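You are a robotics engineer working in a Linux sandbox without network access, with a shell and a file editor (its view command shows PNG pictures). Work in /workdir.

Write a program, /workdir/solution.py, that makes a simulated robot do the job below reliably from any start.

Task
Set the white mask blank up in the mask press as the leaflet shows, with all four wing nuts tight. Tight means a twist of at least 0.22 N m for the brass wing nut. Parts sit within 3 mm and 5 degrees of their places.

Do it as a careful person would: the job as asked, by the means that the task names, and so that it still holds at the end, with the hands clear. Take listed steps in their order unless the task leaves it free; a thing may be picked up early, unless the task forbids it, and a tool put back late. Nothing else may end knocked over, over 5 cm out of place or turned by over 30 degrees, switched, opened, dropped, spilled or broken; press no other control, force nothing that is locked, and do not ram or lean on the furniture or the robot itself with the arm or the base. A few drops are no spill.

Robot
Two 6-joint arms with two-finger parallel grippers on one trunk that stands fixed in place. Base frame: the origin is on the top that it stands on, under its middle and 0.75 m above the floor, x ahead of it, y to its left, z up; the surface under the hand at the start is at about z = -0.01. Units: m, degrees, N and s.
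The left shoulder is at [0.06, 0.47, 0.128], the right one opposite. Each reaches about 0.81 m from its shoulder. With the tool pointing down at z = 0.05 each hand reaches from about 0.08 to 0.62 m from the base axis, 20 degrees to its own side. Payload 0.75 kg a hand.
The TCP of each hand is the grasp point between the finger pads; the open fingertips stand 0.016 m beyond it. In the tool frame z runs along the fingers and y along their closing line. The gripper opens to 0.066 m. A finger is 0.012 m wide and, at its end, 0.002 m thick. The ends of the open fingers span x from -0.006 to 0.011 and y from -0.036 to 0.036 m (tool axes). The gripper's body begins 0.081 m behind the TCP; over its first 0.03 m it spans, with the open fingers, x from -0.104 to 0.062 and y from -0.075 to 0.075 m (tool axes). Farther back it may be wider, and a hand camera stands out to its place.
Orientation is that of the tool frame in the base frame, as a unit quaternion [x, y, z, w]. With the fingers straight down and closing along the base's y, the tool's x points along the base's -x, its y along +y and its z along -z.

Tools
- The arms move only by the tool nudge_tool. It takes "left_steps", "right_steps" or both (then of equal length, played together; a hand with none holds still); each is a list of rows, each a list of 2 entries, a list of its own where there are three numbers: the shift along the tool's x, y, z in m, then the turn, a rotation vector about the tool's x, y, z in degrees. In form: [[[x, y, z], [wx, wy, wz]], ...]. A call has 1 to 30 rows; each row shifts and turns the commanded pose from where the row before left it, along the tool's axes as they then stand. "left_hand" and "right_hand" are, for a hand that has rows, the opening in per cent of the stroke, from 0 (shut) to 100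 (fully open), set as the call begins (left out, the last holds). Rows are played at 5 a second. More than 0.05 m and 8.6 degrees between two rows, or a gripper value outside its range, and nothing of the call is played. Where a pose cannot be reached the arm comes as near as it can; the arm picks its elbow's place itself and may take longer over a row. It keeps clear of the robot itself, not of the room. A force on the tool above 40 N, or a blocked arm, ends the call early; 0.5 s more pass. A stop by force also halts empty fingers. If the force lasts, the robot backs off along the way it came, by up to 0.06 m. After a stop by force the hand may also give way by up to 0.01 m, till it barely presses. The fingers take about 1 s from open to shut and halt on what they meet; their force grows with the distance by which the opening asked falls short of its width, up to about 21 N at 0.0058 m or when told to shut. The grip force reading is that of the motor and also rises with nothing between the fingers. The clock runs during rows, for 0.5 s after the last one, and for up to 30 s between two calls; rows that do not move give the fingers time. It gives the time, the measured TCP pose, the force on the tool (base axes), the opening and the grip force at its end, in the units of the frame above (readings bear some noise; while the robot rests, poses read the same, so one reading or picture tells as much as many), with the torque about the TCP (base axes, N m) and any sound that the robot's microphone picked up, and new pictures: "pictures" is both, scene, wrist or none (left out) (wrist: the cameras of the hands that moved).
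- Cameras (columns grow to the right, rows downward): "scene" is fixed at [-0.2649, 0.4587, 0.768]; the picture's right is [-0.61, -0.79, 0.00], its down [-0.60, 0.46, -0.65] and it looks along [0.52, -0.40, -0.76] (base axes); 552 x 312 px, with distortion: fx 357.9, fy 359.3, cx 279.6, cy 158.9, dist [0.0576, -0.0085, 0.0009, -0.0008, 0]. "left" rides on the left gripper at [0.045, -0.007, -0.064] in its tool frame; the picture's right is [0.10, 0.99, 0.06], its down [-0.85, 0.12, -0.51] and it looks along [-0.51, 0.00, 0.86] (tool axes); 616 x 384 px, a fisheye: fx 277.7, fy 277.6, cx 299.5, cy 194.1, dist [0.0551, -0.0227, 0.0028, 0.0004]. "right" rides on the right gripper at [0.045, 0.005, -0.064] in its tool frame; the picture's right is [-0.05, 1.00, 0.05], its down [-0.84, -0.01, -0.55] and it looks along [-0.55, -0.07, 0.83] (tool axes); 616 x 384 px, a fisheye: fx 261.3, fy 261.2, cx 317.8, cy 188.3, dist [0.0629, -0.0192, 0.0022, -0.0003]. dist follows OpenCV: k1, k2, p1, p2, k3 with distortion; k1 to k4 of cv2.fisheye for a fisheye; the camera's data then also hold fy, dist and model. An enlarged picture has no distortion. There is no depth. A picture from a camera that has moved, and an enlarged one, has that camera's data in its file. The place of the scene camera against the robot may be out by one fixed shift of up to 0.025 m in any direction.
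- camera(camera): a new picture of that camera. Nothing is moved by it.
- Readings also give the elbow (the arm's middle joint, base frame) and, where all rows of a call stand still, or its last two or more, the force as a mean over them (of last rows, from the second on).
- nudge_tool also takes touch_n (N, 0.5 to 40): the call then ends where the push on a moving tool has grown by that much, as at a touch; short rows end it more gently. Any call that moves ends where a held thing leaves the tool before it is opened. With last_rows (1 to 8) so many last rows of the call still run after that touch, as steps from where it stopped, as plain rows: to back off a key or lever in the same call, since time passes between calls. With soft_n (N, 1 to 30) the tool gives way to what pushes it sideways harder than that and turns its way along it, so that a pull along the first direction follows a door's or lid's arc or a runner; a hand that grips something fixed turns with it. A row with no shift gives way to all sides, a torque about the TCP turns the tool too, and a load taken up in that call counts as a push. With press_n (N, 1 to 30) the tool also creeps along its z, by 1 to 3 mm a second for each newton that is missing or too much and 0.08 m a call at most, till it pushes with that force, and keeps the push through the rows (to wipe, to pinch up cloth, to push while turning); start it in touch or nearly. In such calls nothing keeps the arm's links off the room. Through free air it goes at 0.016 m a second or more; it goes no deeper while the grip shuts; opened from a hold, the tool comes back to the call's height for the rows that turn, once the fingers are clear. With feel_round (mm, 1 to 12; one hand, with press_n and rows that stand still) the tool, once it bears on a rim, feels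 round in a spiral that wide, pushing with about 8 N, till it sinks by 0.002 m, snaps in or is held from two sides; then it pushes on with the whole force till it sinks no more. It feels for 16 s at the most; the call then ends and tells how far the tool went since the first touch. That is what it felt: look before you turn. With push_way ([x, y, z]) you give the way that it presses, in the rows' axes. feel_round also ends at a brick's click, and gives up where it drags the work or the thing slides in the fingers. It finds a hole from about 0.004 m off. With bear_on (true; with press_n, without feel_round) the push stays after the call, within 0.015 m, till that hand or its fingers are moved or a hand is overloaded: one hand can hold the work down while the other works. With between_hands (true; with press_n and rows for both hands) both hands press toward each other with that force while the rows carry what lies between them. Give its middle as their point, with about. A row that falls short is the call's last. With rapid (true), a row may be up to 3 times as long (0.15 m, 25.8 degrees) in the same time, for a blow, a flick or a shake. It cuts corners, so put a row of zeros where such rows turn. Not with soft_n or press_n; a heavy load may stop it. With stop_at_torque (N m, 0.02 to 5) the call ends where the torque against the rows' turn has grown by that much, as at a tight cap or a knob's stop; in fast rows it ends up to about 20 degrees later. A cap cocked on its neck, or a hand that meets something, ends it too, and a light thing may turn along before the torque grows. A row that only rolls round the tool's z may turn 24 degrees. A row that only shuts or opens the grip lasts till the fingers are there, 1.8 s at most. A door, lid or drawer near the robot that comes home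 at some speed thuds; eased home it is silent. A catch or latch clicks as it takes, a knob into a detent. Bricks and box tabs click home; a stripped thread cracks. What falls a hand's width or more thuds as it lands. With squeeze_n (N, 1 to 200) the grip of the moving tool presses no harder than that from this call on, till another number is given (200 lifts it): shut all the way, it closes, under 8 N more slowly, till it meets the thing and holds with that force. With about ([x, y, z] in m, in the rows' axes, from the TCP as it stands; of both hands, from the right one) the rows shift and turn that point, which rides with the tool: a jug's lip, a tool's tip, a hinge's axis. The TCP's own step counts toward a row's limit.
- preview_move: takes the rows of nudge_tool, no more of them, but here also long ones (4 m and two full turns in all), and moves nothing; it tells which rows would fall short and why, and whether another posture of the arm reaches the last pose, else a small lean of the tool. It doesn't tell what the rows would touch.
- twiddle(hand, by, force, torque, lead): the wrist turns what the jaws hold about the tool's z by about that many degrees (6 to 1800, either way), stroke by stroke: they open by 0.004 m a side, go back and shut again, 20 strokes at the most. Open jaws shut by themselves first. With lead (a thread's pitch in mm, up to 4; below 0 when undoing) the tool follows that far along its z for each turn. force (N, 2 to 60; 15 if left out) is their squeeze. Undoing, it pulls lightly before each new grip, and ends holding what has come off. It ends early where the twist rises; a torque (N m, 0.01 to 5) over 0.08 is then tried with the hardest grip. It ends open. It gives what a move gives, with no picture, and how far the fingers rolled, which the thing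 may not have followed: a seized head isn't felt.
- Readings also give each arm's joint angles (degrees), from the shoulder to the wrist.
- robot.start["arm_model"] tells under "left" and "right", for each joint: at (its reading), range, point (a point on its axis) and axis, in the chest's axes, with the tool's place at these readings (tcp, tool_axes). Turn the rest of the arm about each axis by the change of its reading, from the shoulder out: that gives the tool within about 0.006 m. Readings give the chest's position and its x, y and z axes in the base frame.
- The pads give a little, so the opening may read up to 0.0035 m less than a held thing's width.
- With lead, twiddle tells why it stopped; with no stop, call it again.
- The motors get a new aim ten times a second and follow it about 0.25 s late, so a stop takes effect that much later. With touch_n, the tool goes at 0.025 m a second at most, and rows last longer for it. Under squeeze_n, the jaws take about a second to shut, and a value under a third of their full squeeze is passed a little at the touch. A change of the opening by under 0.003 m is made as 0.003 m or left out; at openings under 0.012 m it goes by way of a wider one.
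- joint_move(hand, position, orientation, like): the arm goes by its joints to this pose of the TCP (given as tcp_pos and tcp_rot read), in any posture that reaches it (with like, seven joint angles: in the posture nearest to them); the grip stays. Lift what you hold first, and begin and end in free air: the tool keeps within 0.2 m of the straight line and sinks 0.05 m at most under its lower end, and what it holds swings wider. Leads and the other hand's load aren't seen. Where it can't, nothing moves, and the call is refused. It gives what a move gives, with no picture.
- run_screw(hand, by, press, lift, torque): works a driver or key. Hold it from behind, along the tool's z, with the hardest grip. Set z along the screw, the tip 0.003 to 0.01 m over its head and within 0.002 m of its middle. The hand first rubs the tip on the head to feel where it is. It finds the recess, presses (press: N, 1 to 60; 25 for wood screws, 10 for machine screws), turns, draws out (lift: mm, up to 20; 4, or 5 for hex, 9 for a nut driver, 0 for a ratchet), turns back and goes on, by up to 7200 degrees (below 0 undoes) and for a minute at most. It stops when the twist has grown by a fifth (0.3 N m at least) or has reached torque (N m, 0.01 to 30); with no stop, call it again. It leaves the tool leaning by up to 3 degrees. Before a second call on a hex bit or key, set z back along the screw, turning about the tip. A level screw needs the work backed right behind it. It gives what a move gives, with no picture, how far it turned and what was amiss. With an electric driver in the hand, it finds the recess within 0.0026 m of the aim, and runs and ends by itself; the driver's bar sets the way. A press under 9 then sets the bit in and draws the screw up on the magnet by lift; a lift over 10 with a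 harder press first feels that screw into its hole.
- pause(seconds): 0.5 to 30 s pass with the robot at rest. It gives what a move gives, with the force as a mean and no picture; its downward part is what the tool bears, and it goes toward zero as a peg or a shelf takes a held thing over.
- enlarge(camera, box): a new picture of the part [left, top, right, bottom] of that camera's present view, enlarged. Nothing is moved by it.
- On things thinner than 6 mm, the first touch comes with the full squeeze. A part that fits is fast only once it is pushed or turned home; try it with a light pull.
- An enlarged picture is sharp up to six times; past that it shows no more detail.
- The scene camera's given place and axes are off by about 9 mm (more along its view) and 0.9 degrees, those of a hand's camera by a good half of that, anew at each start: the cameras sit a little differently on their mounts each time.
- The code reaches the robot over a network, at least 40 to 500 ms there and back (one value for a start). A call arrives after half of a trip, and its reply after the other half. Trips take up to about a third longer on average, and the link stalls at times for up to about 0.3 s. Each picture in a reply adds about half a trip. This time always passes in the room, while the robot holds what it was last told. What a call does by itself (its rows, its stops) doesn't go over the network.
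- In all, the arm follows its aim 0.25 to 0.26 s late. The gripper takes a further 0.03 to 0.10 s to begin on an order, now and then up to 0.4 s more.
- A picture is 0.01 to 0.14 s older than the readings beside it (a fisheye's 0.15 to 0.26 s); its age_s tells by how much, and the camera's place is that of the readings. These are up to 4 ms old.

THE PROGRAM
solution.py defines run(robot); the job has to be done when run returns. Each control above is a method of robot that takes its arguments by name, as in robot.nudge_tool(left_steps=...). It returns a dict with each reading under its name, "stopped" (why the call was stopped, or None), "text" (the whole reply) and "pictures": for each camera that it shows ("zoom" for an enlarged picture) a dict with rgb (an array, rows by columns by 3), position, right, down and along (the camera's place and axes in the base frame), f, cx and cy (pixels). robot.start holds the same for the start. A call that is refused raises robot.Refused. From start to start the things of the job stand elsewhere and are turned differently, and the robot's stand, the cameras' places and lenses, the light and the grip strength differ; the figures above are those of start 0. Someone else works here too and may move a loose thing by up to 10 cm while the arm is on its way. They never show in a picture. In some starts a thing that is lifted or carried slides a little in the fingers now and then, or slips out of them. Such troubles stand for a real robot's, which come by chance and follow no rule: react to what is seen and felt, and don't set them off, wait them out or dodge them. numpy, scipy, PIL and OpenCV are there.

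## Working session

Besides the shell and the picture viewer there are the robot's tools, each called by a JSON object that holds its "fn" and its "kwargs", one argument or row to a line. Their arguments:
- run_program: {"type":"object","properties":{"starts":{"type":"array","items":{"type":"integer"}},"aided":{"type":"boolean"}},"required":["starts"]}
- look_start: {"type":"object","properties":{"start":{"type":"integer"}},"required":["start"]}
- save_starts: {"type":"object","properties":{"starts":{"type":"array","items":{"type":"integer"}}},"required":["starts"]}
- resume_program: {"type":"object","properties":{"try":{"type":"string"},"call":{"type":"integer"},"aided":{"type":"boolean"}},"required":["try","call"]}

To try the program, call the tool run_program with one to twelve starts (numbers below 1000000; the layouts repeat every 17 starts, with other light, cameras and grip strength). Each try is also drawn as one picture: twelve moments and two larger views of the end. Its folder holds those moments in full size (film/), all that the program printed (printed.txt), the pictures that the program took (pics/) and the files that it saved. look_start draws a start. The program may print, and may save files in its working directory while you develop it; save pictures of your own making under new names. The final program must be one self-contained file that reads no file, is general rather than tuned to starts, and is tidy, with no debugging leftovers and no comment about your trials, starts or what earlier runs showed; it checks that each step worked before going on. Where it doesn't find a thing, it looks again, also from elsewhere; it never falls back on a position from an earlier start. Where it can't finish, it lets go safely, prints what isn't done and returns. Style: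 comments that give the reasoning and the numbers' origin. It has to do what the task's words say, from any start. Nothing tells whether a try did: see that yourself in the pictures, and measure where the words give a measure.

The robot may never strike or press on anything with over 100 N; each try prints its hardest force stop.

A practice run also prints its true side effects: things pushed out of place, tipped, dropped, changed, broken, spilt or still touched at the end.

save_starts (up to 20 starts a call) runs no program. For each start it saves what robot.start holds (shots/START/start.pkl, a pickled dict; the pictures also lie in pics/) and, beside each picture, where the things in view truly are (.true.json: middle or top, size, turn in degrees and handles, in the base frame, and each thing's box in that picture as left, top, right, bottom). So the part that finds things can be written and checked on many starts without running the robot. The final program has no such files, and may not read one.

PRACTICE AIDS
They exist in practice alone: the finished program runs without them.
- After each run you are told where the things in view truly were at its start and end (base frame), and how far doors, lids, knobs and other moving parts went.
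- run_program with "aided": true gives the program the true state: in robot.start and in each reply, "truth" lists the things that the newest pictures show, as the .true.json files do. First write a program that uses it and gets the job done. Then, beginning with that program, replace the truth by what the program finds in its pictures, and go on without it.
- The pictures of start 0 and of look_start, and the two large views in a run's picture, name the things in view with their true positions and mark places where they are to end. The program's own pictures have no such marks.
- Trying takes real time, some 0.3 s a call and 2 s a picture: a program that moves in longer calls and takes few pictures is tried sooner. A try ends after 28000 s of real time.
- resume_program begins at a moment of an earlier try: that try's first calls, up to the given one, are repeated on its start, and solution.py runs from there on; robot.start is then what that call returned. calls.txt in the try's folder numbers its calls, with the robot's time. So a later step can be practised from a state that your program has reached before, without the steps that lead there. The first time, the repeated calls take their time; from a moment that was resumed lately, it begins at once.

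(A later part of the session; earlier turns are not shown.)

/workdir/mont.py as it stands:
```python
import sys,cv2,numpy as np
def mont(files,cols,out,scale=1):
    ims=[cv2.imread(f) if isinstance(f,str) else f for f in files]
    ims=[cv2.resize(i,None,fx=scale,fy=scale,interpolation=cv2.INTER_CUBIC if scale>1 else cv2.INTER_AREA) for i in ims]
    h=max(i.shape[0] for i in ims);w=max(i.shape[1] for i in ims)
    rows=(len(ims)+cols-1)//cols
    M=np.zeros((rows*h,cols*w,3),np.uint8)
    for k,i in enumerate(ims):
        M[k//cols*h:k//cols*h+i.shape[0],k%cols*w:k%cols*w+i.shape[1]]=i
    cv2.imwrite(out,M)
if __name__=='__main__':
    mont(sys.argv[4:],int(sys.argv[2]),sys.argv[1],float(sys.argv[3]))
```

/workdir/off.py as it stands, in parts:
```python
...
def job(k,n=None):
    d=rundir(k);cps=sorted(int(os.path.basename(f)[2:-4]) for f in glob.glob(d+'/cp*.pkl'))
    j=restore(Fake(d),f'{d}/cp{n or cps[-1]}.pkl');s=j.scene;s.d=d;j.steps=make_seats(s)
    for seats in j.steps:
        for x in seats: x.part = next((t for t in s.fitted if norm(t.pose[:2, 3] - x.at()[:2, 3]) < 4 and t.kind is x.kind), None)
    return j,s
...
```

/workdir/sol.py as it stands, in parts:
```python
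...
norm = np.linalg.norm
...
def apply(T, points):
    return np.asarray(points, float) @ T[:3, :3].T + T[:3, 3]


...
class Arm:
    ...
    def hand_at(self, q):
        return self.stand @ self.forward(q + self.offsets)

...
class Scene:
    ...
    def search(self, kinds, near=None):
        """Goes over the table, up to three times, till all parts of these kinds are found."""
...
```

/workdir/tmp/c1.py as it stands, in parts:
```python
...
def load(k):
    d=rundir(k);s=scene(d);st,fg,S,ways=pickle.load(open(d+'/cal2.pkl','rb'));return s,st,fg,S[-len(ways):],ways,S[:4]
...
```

```bash
cd /workdir && grep -B10 -A4 "TROUBLE the left arm has no" runs/040_start39/log.txt | cut -c1-170; echo; grep -B7 -A16 "TROUBLE the fingers" runs/040_start48/log.txt | grep -v "press\|whole" | cut -c1-170; echo; grep -B12 -A6 "TROUBLE the press" runs/040_start49/log.txt | cut -c1-170
```

```text
1213s c760 PLAN wing nut left 3.76 from [322. 361.  18.] to [367.  -66.6 116. ] yaw -94.1 tilt 0.0 seat w 17.72 lean 20.00 0.68 1.63
1218s c764 v143 rec_nut[0.91] l score 0.91 n 168 [322.3 360.9   6.4] yaw 12.6 tilt 2.9
1218s c764   examine [-0.01  0.03 -0.93] 0.91 [322.3 360.9   6.4] yaw 12.6 tilt 2.9
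1220s c766 settle 2 [ 1.2   0.69 -0.19]
1221s c768 v144 near l score 0.92 n 166 [322.7 361.3   6.5] yaw 12.7 tilt 5.6
1221s c768   examine [-0.12  0.2  -0.02] 0.87 [322.7 361.2   6.4] yaw 12.7 tilt 5.9
1226s c773 settle 4 [-0.17 -0.05  0.31]
1227s c774 gripped 16.80 17.72 30.70
1232s c777 v145 held l score 0.88 n 151 [321.4 361.5  46.5] yaw 13.6 tilt 2.3
1232s c777   held moved [-0.56 -0.16  0.4 ] [ 0.93  3.13 -0.28]
1232s c777 TROUBLE the left arm has no clear way
1250s c787 v146 whole l score 0.81 n 324 [301.   17.8   8.7] yaw -94.2 tilt 0.1
1250s c787 v146 press l score 0.93 n 129 [301.   17.8   8.9] yaw -94.2 tilt 0.0
1250s c787   press moved [-0.39 -0.67  0.   -0.   -0.   -0.1 ]
1254s c790 v147 whole l score 0.61 n 80 [301.3  17.6   8.9] yaw -94.0 tilt 0.0

 333s c247 PLAN mask left 1.50 from [383. 175.  23.] to [251.6 -50.1  54.4] yaw -86.2 tilt 0.2 seat w 47.65 lean 0.00 0.54 0.96
 338s c251 v58 rec_ask[0.92] l score 0.92 n 230 [382.8 175.3   1.6] yaw 98.5 tilt 1.1
 338s c251   examine [0.19 0.21 0.37] 0.92 [382.8 175.3   1.6] yaw 98.5 tilt 1.1
 340s c252 settle 1 [ 0.21 -0.04  0.29]
 342s c254 v59 near l score 0.83 n 204 [382.8 175.4   1.9] yaw 98.6 tilt 0.9
 342s c254   examine [-0.08  0.01  0.21] 0.87 [382.8 175.4   1.8] yaw 98.6 tilt 1.0
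 350s c260 settle 5 [-1.63  2.28 -5.89]
 350s c260 TROUBLE the fingers did not get round the mask
 358s c266 PLAN mask left 1.52 from [383. 175.  23.] to [251.2 -50.2  54.4] yaw -86.1 tilt 0.2 seat w 47.65 lean 0.00 0.54 0.98
 363s c270 v61 rec_ask[0.95] l score 0.95 n 230 [381.9 176.1   1.4] yaw 98.8 tilt 0.8
 363s c270   examine [-0.94  0.79 -0.44] 0.95 [381.9 176.1   1.4] yaw 98.8 tilt 0.8
 365s c272 settle 2 [-0.19  0.22 -1.06]
 367s c274 v62 near l score 0.95 n 179 [381.9 176.1   1.8] yaw 98.8 tilt 0.9
 367s c274   examine [ 0.02 -0.01  0.37] 0.94 [382.  176.1   1.7] yaw 98.8 tilt 0.8
 370s c277 settle 2 [ 0.45 -0.65  0.17]
 375s c278 gripped 47.10 47.65 6.30
 380s c281 v63 held l score 0.89 n 147 [382.5 175.4  42.8] yaw 98.0 tilt 1.2
 380s c281   held moved [ 0.44  0.34 -0.1 ] [ 0.28 -0.24  1.12]
 393s c285 v64 held l score 0.89 n 145 [249.3 -50.5  81.5] yaw -86.1 tilt 0.7
 393s c285   held moved [-0.14 -0.2   0.04] [-0.12  0.5  -0.2 ]

 399s c249 settle 4 [-0.02 -0.09 -2.07]
 401s c251 v68 held r score 0.79 n 189 [262.9  91.   56.6] yaw -94.7 tilt 0.1
 401s c251   held moved [-0.07 -0.02  0.1 ] [ 0.03 -0.03  0.03]
 401s c251 v68 whole r score 0.23 n 13 [273.5  86.2   6.1] yaw -102.2 tilt 0.1
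 404s c253 settle 2 [-0.11 -0.3   0.16]
 406s c254   lower 21.15 [ 1.85  1.75 21.27] [-1.4  1.1  0. ]
 408s c255   lower 17.27 [ 0.97  1.94 15.42] [2.4 2.1 3.1]
 411s c256   lower 6.42 [-0.13  0.06  8.28] [3.4 7.9 2. ]
 415s c257   lower 0.49 [ 1.    1.05 -0.31] [1.2 6.5 4.6]
 423s c259 v69 held r score 0.81 n 188 [264.1  89.9  29.2] yaw -94.5 tilt 0.0
 423s c259   held moved [-0.15  0.03  0.07] [ 0.09  0.05 -0.07]
 423s c259 v69 whole r score 0.29 n 35 [284.6  86.3   5.9] yaw -94.6 tilt 0.1
 423s c259 TROUBLE the press is no longer where it was
 464s c271 v70 whole l score 0.81 n 490 [263.3  91.1   5.8] yaw -94.7 tilt 0.1
 464s c271 v70 press l score 0.84 n 529 [263.3  91.1   5.9] yaw -94.7 tilt 0.1
 464s c271   press moved [-0.1   0.16  0.    0.    0.    0.07]
 471s c275 v71 whole r score 0.55 n 271 [263.5  90.7   5.7] yaw -94.6 tilt 0.1
 476s c278 v72 whole r score 0.49 n 272 [263.3  90.9   5.6] yaw -94.7 tilt 0.1
 481s c281 v73 whole r score 0.59 n 287 [263.3  90.4   6.1] yaw -94.8 tilt 0.1
```

```bash
cd /workdir && python3 - <<'EOF'
import glob,re
for f in sorted(glob.glob('runs/0[234][089]_*/log.txt')):
    if int(f[5:8])<28: continue
    kind='';out=[];N=0;prev=''
    for l in open(f):
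        if 'PLAN' in l: kind=re.search(r'(\w+) (left|right)',l).group(1)
        if 'NUT stroke' in l: kind='W'
        m=re.search(r'v(\d+) whole . score ([\d.]+) n (\d+)',l)
        if m:
            N+=1
            if float(m.group(2))<0.62: out.append(f"{kind}{'*' if 'held' in prev else ''}:v{m.group(1)}:{m.group(2)[1:]}/{m.group(3)}")
        prev=l
    print(f[5:16],N,*out)
EOF
grep -A14 "v71 whole" runs/040_start49/log.txt | cut -c1-150; ./py mont.py tmp/a.png 3 0.8 runs/040_start49/o069_whole.jpg runs/040_start49/o072_whole.jpg runs/040_start48/o059_near.jpg
```

```text
028_start36 83 mould*:v67:.06/17
028_start45 127 mould*:v83:.00/0
029_start34 67 mould*:v84:.00/0 mould*:v85:.00/0 mould*:v86:.00/0
029_start38 110
029_start40 114 mould*:v84:.00/0
029_start53 112 mould*:v84:.11/18
030_start35 71
030_start37 110
030_start47 95
030_start51 106
038_start35 0
039_start35 5
040_start39 115 mould*:v70:.48/24 nut:v147:.61/80 nut:v149:.61/130
040_start41 89
040_start42 109
040_start44 110
040_start48 104 mould*:v73:.00/0
040_start49 126 mould*:v67:.00/0 mould*:v68:.23/13 mould*:v69:.29/35 mould:v71:.55/271 mould:v72:.49/272 mould:v73:.59/287 mould*:v79:.00/0
 471s c275 v71 whole r score 0.55 n 271 [263.5  90.7   5.7] yaw -94.6 tilt 0.1
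 476s c278 v72 whole r score 0.49 n 272 [263.3  90.9   5.6] yaw -94.7 tilt 0.1
 481s c281 v73 whole r score 0.59 n 287 [263.3  90.4   6.1] yaw -94.8 tilt 0.1
 481s c281 v73 press r score 0.84 n 373 [263.4  90.4   6. ] yaw -94.8 tilt 0.1
 481s c281   press moved [ 0.7   0.12  0.    0.    0.   -0.16]
 481s c281 v73 seated r score 0.28 n 298 [260.   91.5  29.8] yaw -94.5 tilt 3.1
 481s c281 SEATED top mould [-0.89 -3.42  0.08 -3.07  0.85  0.38] 0.28
 481s c281 CHECKPOINT 281
 487s c283 hints top mould [0.84]
 490s c285 v75 rec_uld[0.92_0.70_0.29_0.33] r score 0.92 n 298 [ 327.7 -165.9    3.2] yaw 80.7 tilt 0.6
 490s c285 FOUND top mould [ 327.37 -166.19   37.24] [ 327.7 -165.9    3.2] yaw 80.7 tilt 0.6
 490s c285 PLAN top mould right 6.38 from [ 327. -166.   37.] to [263.3  90.3  32.2] yaw -94.8 tilt 0.1 seat w 42.76 lean 20.00 0.91 3.02
 497s c289 v76 rec_uld[0.94] r score 0.94 n 285 [ 327.7 -166.8    3.3] yaw 80.7 tilt 0.4
 497s c289   examine [ 0.28 -0.43  0.12] 0.94 [ 327.7 -166.8    3.3] yaw 80.7 tilt 0.4
 500s c291 settle 2 [ 0.21  0.3  -1.48]
```

```bash
cd /workdir && cat > tmp/v.py <<'EOF'
from off import *
for r,c in (('040_start48',(383,175)),('030_start47',(362,177))):
    j,s=job(r);S=pickle.load(open(s.d+'/stops.pkl','rb'));print(r)
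    for i,(n,free,held,goal,way,cmd,q,rows) in enumerate(S[:330]):
        a=s.arms[n=='right'];G,H=a.hand_at(goal),a.hand_at(q)
        if norm(G[:2,3]-c)<15 and G[2,3]<70 and not held: print(i,rows,G[:3,3].round(),(apply(H,(0,0,15))-apply(G,(0,0,15))).round(1),'way',way.round(1),'err',(q-goal).round(1),'cmd',(cmd-goal).round(1)[1:3])
EOF
./py tmp/v.py
```

```text
040_start48
79 8 [394. 177.  65.] [ 0.2 -0.   0.3] way [ 0.   1.   1.   0.3 -1.  -0.5] err [ 0.  -0.2  0.3 -0.1 -0.4  0.3] cmd [-0.6  0.1]
80 4 [394. 177.  44.] [ 2.1 -0.9  2.7] way [ 0.2  1.   1.  -0.2 -1.  -1. ] err [-0.1 -0.2 -0.2 -0.  -0.2  0. ] cmd [-0.5  0. ]
81 1 [394. 177.  42.] [ 2.9 -0.8  3.2] way [ 1.   1.   1.   0.3 -1.  -0.5] err [-0.1 -0.3 -0.2 -0.2 -0.3 -0.1] cmd [-0.4  0.1]
82 1 [394. 177.  42.] [ 2.6 -0.8  3. ] way [0.8 1.  1.  1.  1.  1. ] err [-0.  -0.3 -0.1 -0.2 -0.3 -0. ] cmd [-0.3  0.2]
83 1 [394. 177.  42.] [ 0.2 -1.1  2.7] way [0.5 1.  1.  1.  1.  0.6] err [ 0.1 -0.2 -0.2 -0.1  0.2 -0.1] cmd [-0.1  0.2]
84 1 [394. 177.  42.] [ 2.4 -0.7  2.1] way [-1.   1.   1.   1.  -1.   0.7] err [-0.2 -0.2 -0.1  0.1 -0.3 -0.1] cmd [-0.1  0.3]
85 1 [394. 177.  42.] [-1.6  2.3 -5.9] way [ 1.  1.  1. -1.  1.  1.] err [-0.   0.7  0.1 -0.2  0.2  0.4] cmd [0.  0.4]
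89 8 [385. 177.  65.] [-0.7  0.5 -3.1] way [ 0.   1.   1.  -0.6 -1.   0.6] err [-0.   0.6 -0.3  0.   0.4 -0.3] cmd [-0.2  0.1]
90 1 [385. 177.  65.] [-0.2  0.2 -1.1] way [ 0.  -1.   1.  -0.4 -1.   1. ] err [ 0.   0.1  0.1 -0.1 -0.2 -0. ] cmd [-2.   0.2]
91 4 [385. 177.  44.] [-0.9  0.6 -1.6] way [-0.3  1.   1.   0.6 -1.   0.1] err [ 0.  -0.   0.4  0.  -0.4  0. ] cmd [-0.4  0.2]
92 1 [385. 177.  42.] [ 0.5 -1.3 -0.1] way [-0.2  1.  -1.  -0.2  0.5 -0.3] err [ 0.1  0.4 -0.7  0.   0.6  0. ] cmd [-0.4 -1. ]
93 1 [385. 177.  42.] [ 0.4 -0.6  0.2] way [-0.7 -1.   1.  -0.5 -1.  -0.5] err [ 0.1  0.1 -0.2 -0.2  0.1  0.2] cmd [-2.   0.1]
030_start47
80 4 [372. 173.  53.] [ 1.6 -1.2  3. ] way [ 0.7  1.   1.   0.4 -1.  -1. ] err [-0.1 -0.3 -0.2  0.2 -0.1 -0.1] cmd [-0.4 -0.1]
81 1 [372. 173.  51.] [ 2.7 -1.6  3.3] way [ 1.   1.   1.  -1.  -1.   0.7] err [-0.1 -0.4 -0.1  0.  -0.5 -0. ] cmd [-0.3  0. ]
82 1 [372. 173.  51.] [ 0.8 -0.8  3. ] way [ 1.   1.   0.8 -0.4  1.   0. ] err [ 0.  -0.4  0.  -0.1 -0.1 -0. ] cmd [-0.2 -0.1]
83 1 [372. 173.  51.] [ 0.5 -0.6  3. ] way [-0.6  1.  -0.1  1.   1.   0.1] err [-0.1 -0.4 -0.   0.1  0.  -0.2] cmd [-0.  -0.4]
84 1 [372. 173.  51.] [ 0.5 -0.6  3.1] way [ 0.7  1.   0.4 -1.  -0.2  1. ] err [ 0.  -0.4 -0.  -0.  -0.   0. ] cmd [ 0.1 -0.2]
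85 1 [372. 173.  51.] [ 2.  -1.   2.6] way [-0.2  1.   0.1  0.4  0.2 -0.5] err [ 0.  -0.2 -0.3 -0.2 -0.   0.1] cmd [ 0.3 -0.3]
97 4 [361. 178.  53.] [-0.4 -0.9 -0.3] way [-0.2  1.   1.  -0.2 -1.   0.1] err [ 0.   0.2 -0.2  0.2  0.2 -0.4] cmd [-0.3 -0.2]
98 1 [361. 178.  51.] [-0.5 -0.4 -0.5] way [-0.2  0.1  1.  -1.  -1.   1. ] err [ 0.  -0.   0.1  0.1 -0.2 -0.2] cmd [-1.  -0.1]
```

```bash
cd /workdir && wc -l src/*.py && cat build.py && cat ed.py && cat sum.sh
```

```text
   102 src/a_geometry.py
   174 src/b_shapes.py
   199 src/c_parts.py
   212 src/d_vision.py
   265 src/e_arm.py
    61 src/f_calibration.py
   392 src/g_scene.py
   175 src/h_plan.py
   119 src/i_nuts.py
   305 src/j_job.py
  2004 total
"""build.py [final] [extra files]: joins src/*.py into solution.py"""
import sys,glob,re
final='final' in sys.argv
text='\n\n'.join(open(f).read() for f in sorted(glob.glob('/workdir/src/*.py')))
if final: text=''.join(l for l in text.splitlines(True) if not l.rstrip().endswith('#dev'))
else: text+='\n\n'+'\n\n'.join(open(f).read() for f in ['/workdir/dev.py']+[a for a in sys.argv[1:] if a.endswith('.py')])
compile(text,'solution.py','exec')
open('/workdir/solution.py','w').write(text)
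if not final: open('/workdir/sol.py','w').write(text)
print(len(text.splitlines()),'lines')
def sub(f,a,b,cnt=1):
    s=open(f).read(); assert a in s,(f,a); open(f,'w').write(s.replace(a,b,cnt))
def cut(f,a,b,new):
    s=open(f).read(); i=s.index(a); j=s.index(b,i) if b else len(s); open(f,'w').write(s[:i]+new+s[j:])
#!/bin/bash
for d in runs/$1*; do echo "== $d"; python3 - $d <<'PY'
import sys,re
out=[];nut=[]
for l in open(sys.argv[1]+'/log.txt'):
    w=l.split()
    if 'PLAN' in l: out.append(('' if ' seat ' in l else '>')+re.search(r'(\w+) (left|right)',l).group(1)+re.search(r' (l|r)\w+ (\d+)',l).expand(r'-\1\2'))
    elif 'SEATED' in l: out.append('('+w[-1][1:]+')')
    elif 'NUT pull' in l: nut.append(w[w.index('w')-1].split(':')[-1]+f'/{float(w[-2]):.0f}/{w[-1]}')
    elif re.search('TROUBLE|SOUND|END|Error',l): out.append('\n  '+' '.join(w[:14])+'\n')
print(*out,'pulls',*nut)
PY
done
```

```bash
cd /workdir && cat src/j_job.py
```

```text
# ---------------------------------------------------------------------------
# The job.
# ---------------------------------------------------------------------------

class Seat:
    """A part's place on the press. Heights are over that place: at `entry` the
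    part first meets what guides it, at `release` the fingers let go, and from
    `clear` up it may move sideways. Only in the last `touch` mm may the fingers meet something."""

    def __init__(self, scene, kind, T, entry, release, clear, touch=2):
        self.scene, self.kind, self.local = scene, kind, pose(T[:3, 3] * scene.scale, T[:3, :3])
        self.entry, self.release, self.clear = np.multiply((entry, release, clear), scene.scale)
        self.free = self.release + touch
        self.guided = max(0.6 * self.release + 0.4 * self.entry, self.free - 2)     # from here it cannot but slide home
        self.part = None

    def at(self, height=0.0):
        return self.scene.press.pose @ shifted(z=height) @ self.local


def make_seats(scene):
    """The leaflet's steps, each a list of seats."""
    block, mask, mould, bar, collar, nut = scene.kinds
    block_z, mask_z, mould_z = 17.2, 23.0, 24.3
    bar_z = mould_z + MOULD_TOP
    collar_z = bar_z + BAR_HEIGHT
    nut_z = collar_z + COLLAR_HEIGHT

    def on_studs(kind, places, z, release):
        return [Seat(scene, kind, shifted(*place, z), STUD_TOP - z, release, STUD_TOP - z + 14) for place in places]

    return [[Seat(scene, block, shifted(z=block_z) @ eye, 35.4, 4, 58) for eye in EYES],
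            [Seat(scene, mask, shifted(z=mask_z), 26.2, 20.5, 60, touch=8)],       # the fingertips end on the blocks
            [Seat(scene, mould, shifted(z=mould_z), 23, 0.5, 98)],
            on_studs(bar, STUDS[:2] * (1, 0), bar_z, 2),
            on_studs(collar, STUDS, collar_z, 3),
            on_studs(nut, STUDS, nut_z + THREAD, 1)]


class Job:
    def __init__(self, robot):
        self.robot, self.scene = robot, Scene(robot)
        self.steps, self.tight = [], False
        self.last_seen = None          # where the part in work was last known to be
        self.taken_at = None           # the hand's pose as it gripped that part
        self.unchecked = None          # the arm and seat of the last insertion, till it has been looked at

    def lose(self, thing):
        """Strikes a part off the loose ones; any search for it begins where it was."""
        self.scene.loose.remove(thing)
        self.last_seen = thing.middle

    def examine(self, arm, thing, earlier=()):
        """Measures a loose part from where the hand is; someone may have moved it."""
        scene, kind = self.scene, thing.kind
        view, others = arm.zoom(thing.corners, 30), scene.hiders(thing)
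        if earlier:
            fit = Fit([view], kind.shape, thing.pose, 2, (3, 3, 3, 3, 3, 5), others)
            show('near', view, kind.shape, fit, others)  #dev
            fit = fit.score > 0.55 and Fit([*earlier, view], kind.shape, fit.pose, 1, (3, 3, 3, 3, 3, 5), others)
        else:
            poses = [shifted(z=z) @ T for z in (0, -4, 4) for T in spun(thing.pose, kind.shape.middle, (0, -2, 2))]
            fit = scene.recognise(view, kind, poses, 12, others, lenient=True)
        if not fit:
            self.lose(thing)
            raise Trouble(f"the {kind.name} is no longer where it was")
        note('  examine', apply(fit.pose, kind.shape.middle) - thing.middle, fit.score, ps(fit.pose))  #dev
        thing.put(fit.pose)
        return view

    def pick(self, move):
        scene, arm, thing = self.scene, move.arm, move.source.thing
        kind = thing.kind

        def hand(height=0.0):
            return shifted(z=height) @ thing.pose @ move.take.twin @ move.grip.pose

        over = thing.high[2] - Thing(finger_shape(round(move.take.opening)), hand()).low[2] + 6
        arm.grip(move.take.opening)
        # With the camera on the underside of a leaning hand, the part is out of view from high up.
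        high = min(over + 25 + 0.9 * kind.shape.radius, max(over + 8, 28 / max(-hand()[2, 0], 0.01)))
        scene.travel(arm, arm.raised(hand(), hand(high)[2, 3]))
        view = self.examine(arm, thing)
        arm.settle(hand(over), 1.5)
        self.examine(arm, thing, [view])
        arm.slide(hand(2), 8)
        arm.settle(hand(), 0.9, 5)
        if apart(arm.hand, hand())[0] > 3.5:
            raise Trouble(f"the fingers did not get round the {kind.name}")
        arm.grip(0, kind.squeeze)
        note('gripped', arm.opening, move.grip.width, float(arm.reading('gripper_force')))  #dev
        self.lose(thing)
        self.taken_at = arm.hand
        # The jaws centre the part between them; along them it stays where it was seen.
        seen, planned = inv(arm.hand) @ thing.pose @ move.take.twin, inv(move.grip.pose)
        arm.held = Thing(kind.shape, shifted(y=(apply(planned, kind.shape.middle) - apply(seen, kind.shape.middle))[1]) @ seen, kind)
        arm.slide(hand(move.source.rise), 8)
        if abs(arm.opening + 1.5 - move.grip.width) > 6 or not scene.track_held(arm.glance(), inv(move.grip.settled.pose)):
            raise Trouble(f"the {kind.name} is not held properly")

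    def holding(self, move, T):
        """The hand pose that brings the held part to pose T, as it sits in the fingers now."""
        held = move.arm.held
        hand = T @ move.leave.twin @ held.back
        if held.kind.round:            # it may be turned any way
            planned = T @ move.leave.twin @ move.grip.pose
            hand = about(T[:3, 3], UP * (heading(planned[:3, 1]) - heading(hand[:3, 1]))) @ hand
        return move.arm.stretched(hand, 3 * held.kind.give)

    def let_go(self, move, rise):
        arm = move.arm
        thing = Thing(arm.held.shape, arm.hand @ arm.held.pose, arm.held.kind)
        arm.grip(move.leave.opening)
        arm.held, self.last_seen = None, thing.middle
        arm.slide(arm.raised(arm.hand, arm.hand[2, 3] + rise), 8)
        return thing

    def set_down(self, move):
        scene, arm, T = self.scene, move.arm, move.target.pose
        scene.travel(arm, self.holding(move, shifted(z=move.target.rise) @ T))
        arm.settle(self.holding(move, shifted(z=6) @ T), 2)
        arm.slide(self.holding(move, shifted(z=-1.5) @ T), 3, free=False)
        thing = self.let_go(move, 75)
        kind = thing.kind
        view = arm.zoom(thing.corners, 50)
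        scene.enlist(kind, scene.recognise(view, kind, kind.resting(thing.middle, thing.low[2]), 20, scene.hiders()))

    def measure(self, move):
        """Sees the held part and the press in one picture; gives how far the part is over its seat."""
        view = move.arm.glance()
        if not self.scene.track_held(view):
            raise Trouble(f"the {move.source.kind.name} has slipped")
        self.scene.track_press(view)
        return self.height(move)

    def bring(self, move):
        """Carries the part to just over its seat, measuring twice on the way down."""
        arm, seat = move.arm, move.target.seat
        self.scene.travel(arm, self.holding(move, seat.at(seat.clear)))
        for height, within in ((6, 1.5), (2.5, 0.6)):
            self.measure(move)
            if Thing(arm.palm, self.holding(move, seat.at(seat.free))).gap(self.scene.obstacles()) < -2:
                raise Trouble(f"the {seat.kind.name} has swung so far that the hand would meet something")
            arm.settle(self.holding(move, seat.at(seat.entry + height)), within)

    def height(self, move):
        """How far the held part is over its seat."""
        return (inv(move.target.seat.at()) @ move.arm.hand @ move.arm.held.pose @ inv(move.leave.twin))[2, 3]

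    def lower(self, move):
        """Lowers the part in short steps. The soft arm presses with only a few
        newtons where it catches, and small sidesteps then find the way in."""
        arm, seat = move.arm, move.target.seat
        sidesteps = [(0, 0), (0, 0), *circle(1.6, 4), *circle(3.4, 6)]
        caught, reached = 0, self.height(move)
        while reached > seat.release + 1.2 and caught < (len(sidesteps) if reached > seat.guided else 3):
            aim = max(reached - (4 if reached > seat.entry - 5 else 9), seat.release - (caught > 0))
            arm.slide(self.holding(move, shifted(*sidesteps[caught]) @ seat.at(aim)), 3, free=False)
            note('  lower', aim, (inv(seat.at()) @ arm.hand @ arm.held.pose @ inv(move.leave.twin))[:3, 3], arm.reading('wrist_force'))  #dev
            caught = 0 if self.height(move) < reached - 1 else caught + 1
            reached = min(reached, self.height(move))

    def insert(self, move):
        """The part is let go only once it is seen to be in: it might have slid up in the fingers instead."""
        arm, seat = move.arm, move.target.seat
        for _ in range(3):
            self.bring(move)
            self.lower(move)
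            if self.measure(move) < seat.guided:
                self.let_go(move, 70)
                return
            note('TROUBLE not in', self.height(move))  #dev
            arm.slide(shifted(z=seat.clear - self.height(move)) @ arm.hand, 5)
        raise Trouble(f"the {seat.kind.name} does not go in")

    def check_seated(self, arm, seat):
        """Looks, from up to three sides, whether a part sits in the seat as the task asks."""
        scene, kind = self.scene, seat.kind
        thing = Thing(kind.shape, seat.at(), kind)
        scene.fitted.append(thing)
        for roll in (None, 70, -70):
            with contextlib.suppress(Trouble):
                scene.visit(arm, thing.middle, 130 + kind.shape.radius, roll)
                view, others = arm.zoom([thing.middle], 200), scene.hiders(thing)
                scene.track_press(view)
                fit = Fit([view], kind.shape, thing.pose, 3, (0.7, 0.7, 4, 2, 2, 2), others)
                show('seated', view, thing.shape, fit, others)  #dev
                note('SEATED', seat.kind.name, step_of(inv(seat.at()) @ fit.pose), fit.score)  #dev
                distance, angle = apart(*(T @ pose(kind.shape.middle) for T in (fit.pose, thing.pose)))
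                if fit.score > 0.6 and scene.plausible(view, kind, fit, others) > 0.3 and distance < 3 and angle < 5:
                    seat.part = thing
                    return
        scene.fitted.remove(thing)

    def withdraw(self):
        """After a trouble: puts back what is still held, and draws the hands up."""
        scene = self.scene
        for arm in scene.arms:
            if arm.held and arm.opening < 2:
                self.last_seen, arm.held = arm.hand[:3, 3], None
            if arm.hand[2, 3] < 170:
                arm.slide(arm.raised(arm.hand, arm.hand[2, 3] + 45), 6, free=False)
            if arm.adrift:
                arm.anchor()
            if arm.held:
                scene.travel(arm, arm.raised(self.taken_at, self.taken_at[2, 3] + 40))
                arm.slide(shifted(z=2) @ self.taken_at, 5, free=False)
                arm.grip(arm.opening + 12)
                self.last_seen, arm.held = arm.hand[:3, 3], None
                arm.slide(arm.raised(arm.hand, arm.hand[2, 3] + 60), 8)
            arm.grip(STROKE)

    def carry_out(self, move):
        scene, seat = self.scene, move.target.seat
        site, hold = move.source, move.take
        try:
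            self.pick(move)
            site, hold = move.target, move.leave
            if seat:
                self.insert(move)
            else:
                self.set_down(move)
        except Trouble:
            scene.failures.append(site.pose @ hold.twin @ move.grip.pose)
            raise
        finally:
            self.unchecked = site.seat and (move.arm, seat)

    def persist(self, work, troubles):
        """Does a piece of work, which takes up where it left off after each of so many troubles."""
        for attempt in itertools.count():
            try:
                if attempt and self.steps:
                    self.withdraw()
                    self.scene.refind_press()
                return work()
            except (Trouble, self.robot.Refused) as trouble:
                note('TROUBLE', trouble)  #dev
                if attempt == troubles:
                    raise

    def fill(self, seats):
        """Does one step of the leaflet."""
        scene, kind = self.scene, seats[0].kind
        for _ in range(5 * len(seats) + 1):
            if self.unchecked:         # even a part that slipped out may have fallen into its seat
                self.check_seated(*self.unchecked)
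                self.unchecked = None
                checkpoint(self)  #dev
            if all(seat.part for seat in seats):
                return
            scene.search([kind], self.last_seen)
            if not (move := plan(scene, kind, [seat for seat in seats if not seat.part])):
                for thing in [thing for thing in scene.loose if thing.kind is kind]:
                    self.lose(thing)
                scene.failures = []
                raise Trouble(f"no {kind.name} was found within reach")
            self.carry_out(move)
        raise Trouble(f"the {kind.name} does not stay in its place")

    def tighten(self, wrenches):
        """Crosswise and by turns, as one nut alone only tilts its bar. Each one that
        is pulled up shifts the load on the others, so it ends with a round in
        which every nut takes the full twist and hardly turns."""
        for wrench in wrenches:
            if wrench.turned < 4 * 360 and not wrench.tight:
                wrench.turn(360 * (THREAD * self.scene.scale + 0.3) / PITCH, 23)
        firm = 0
        for wrench in wrenches * 10:
            before = wrench.turned
            wrench.turn(before + 180, 12)
            firm = wrench.tight * (firm + 1 if wrench.turned - before < 12 else 1)
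            if firm == len(wrenches):
                return
        raise Trouble("the wing nuts do not all come tight")

    def do(self):
        self.persist(self.scene.survey, 2)
        checkpoint(self)  #dev
        self.steps = make_seats(self.scene)
        for seats in self.steps:
            self.persist(partial(self.fill, seats), 6 + 3 * len(seats))
        wrenches = [Wrench(self.scene, self.steps[-1][k]) for k in (0, 2, 1, 3)]
        self.wrenches = wrenches  #dev
        self.persist(partial(self.tighten, wrenches), 8)
        self.tight = True

    def finish(self):
        """Clears the hands away, and tells what is left to do."""
        for step in (self.withdraw, *(partial(self.scene.park, arm) for arm in self.scene.arms)):
            with contextlib.suppress(Trouble, self.robot.Refused):
                step()
        left = [f"placing a {seat.kind.name}" for seats in self.steps for seat in seats if not seat.part]
        left += ["placing the parts"] * (not self.steps) + ["tightening the wing nuts"] * (not self.tight)
        print(f"Not done: {', '.join(left)}." if left else "The mask is in the press and all four wing nuts are tight.")


def run(robot):
    job = Job(robot)
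    try:
        job.do()
    except (Trouble, robot.Refused) as trouble:
        print(f"Stopped: {trouble}.")
    finally:
        job.finish()
```

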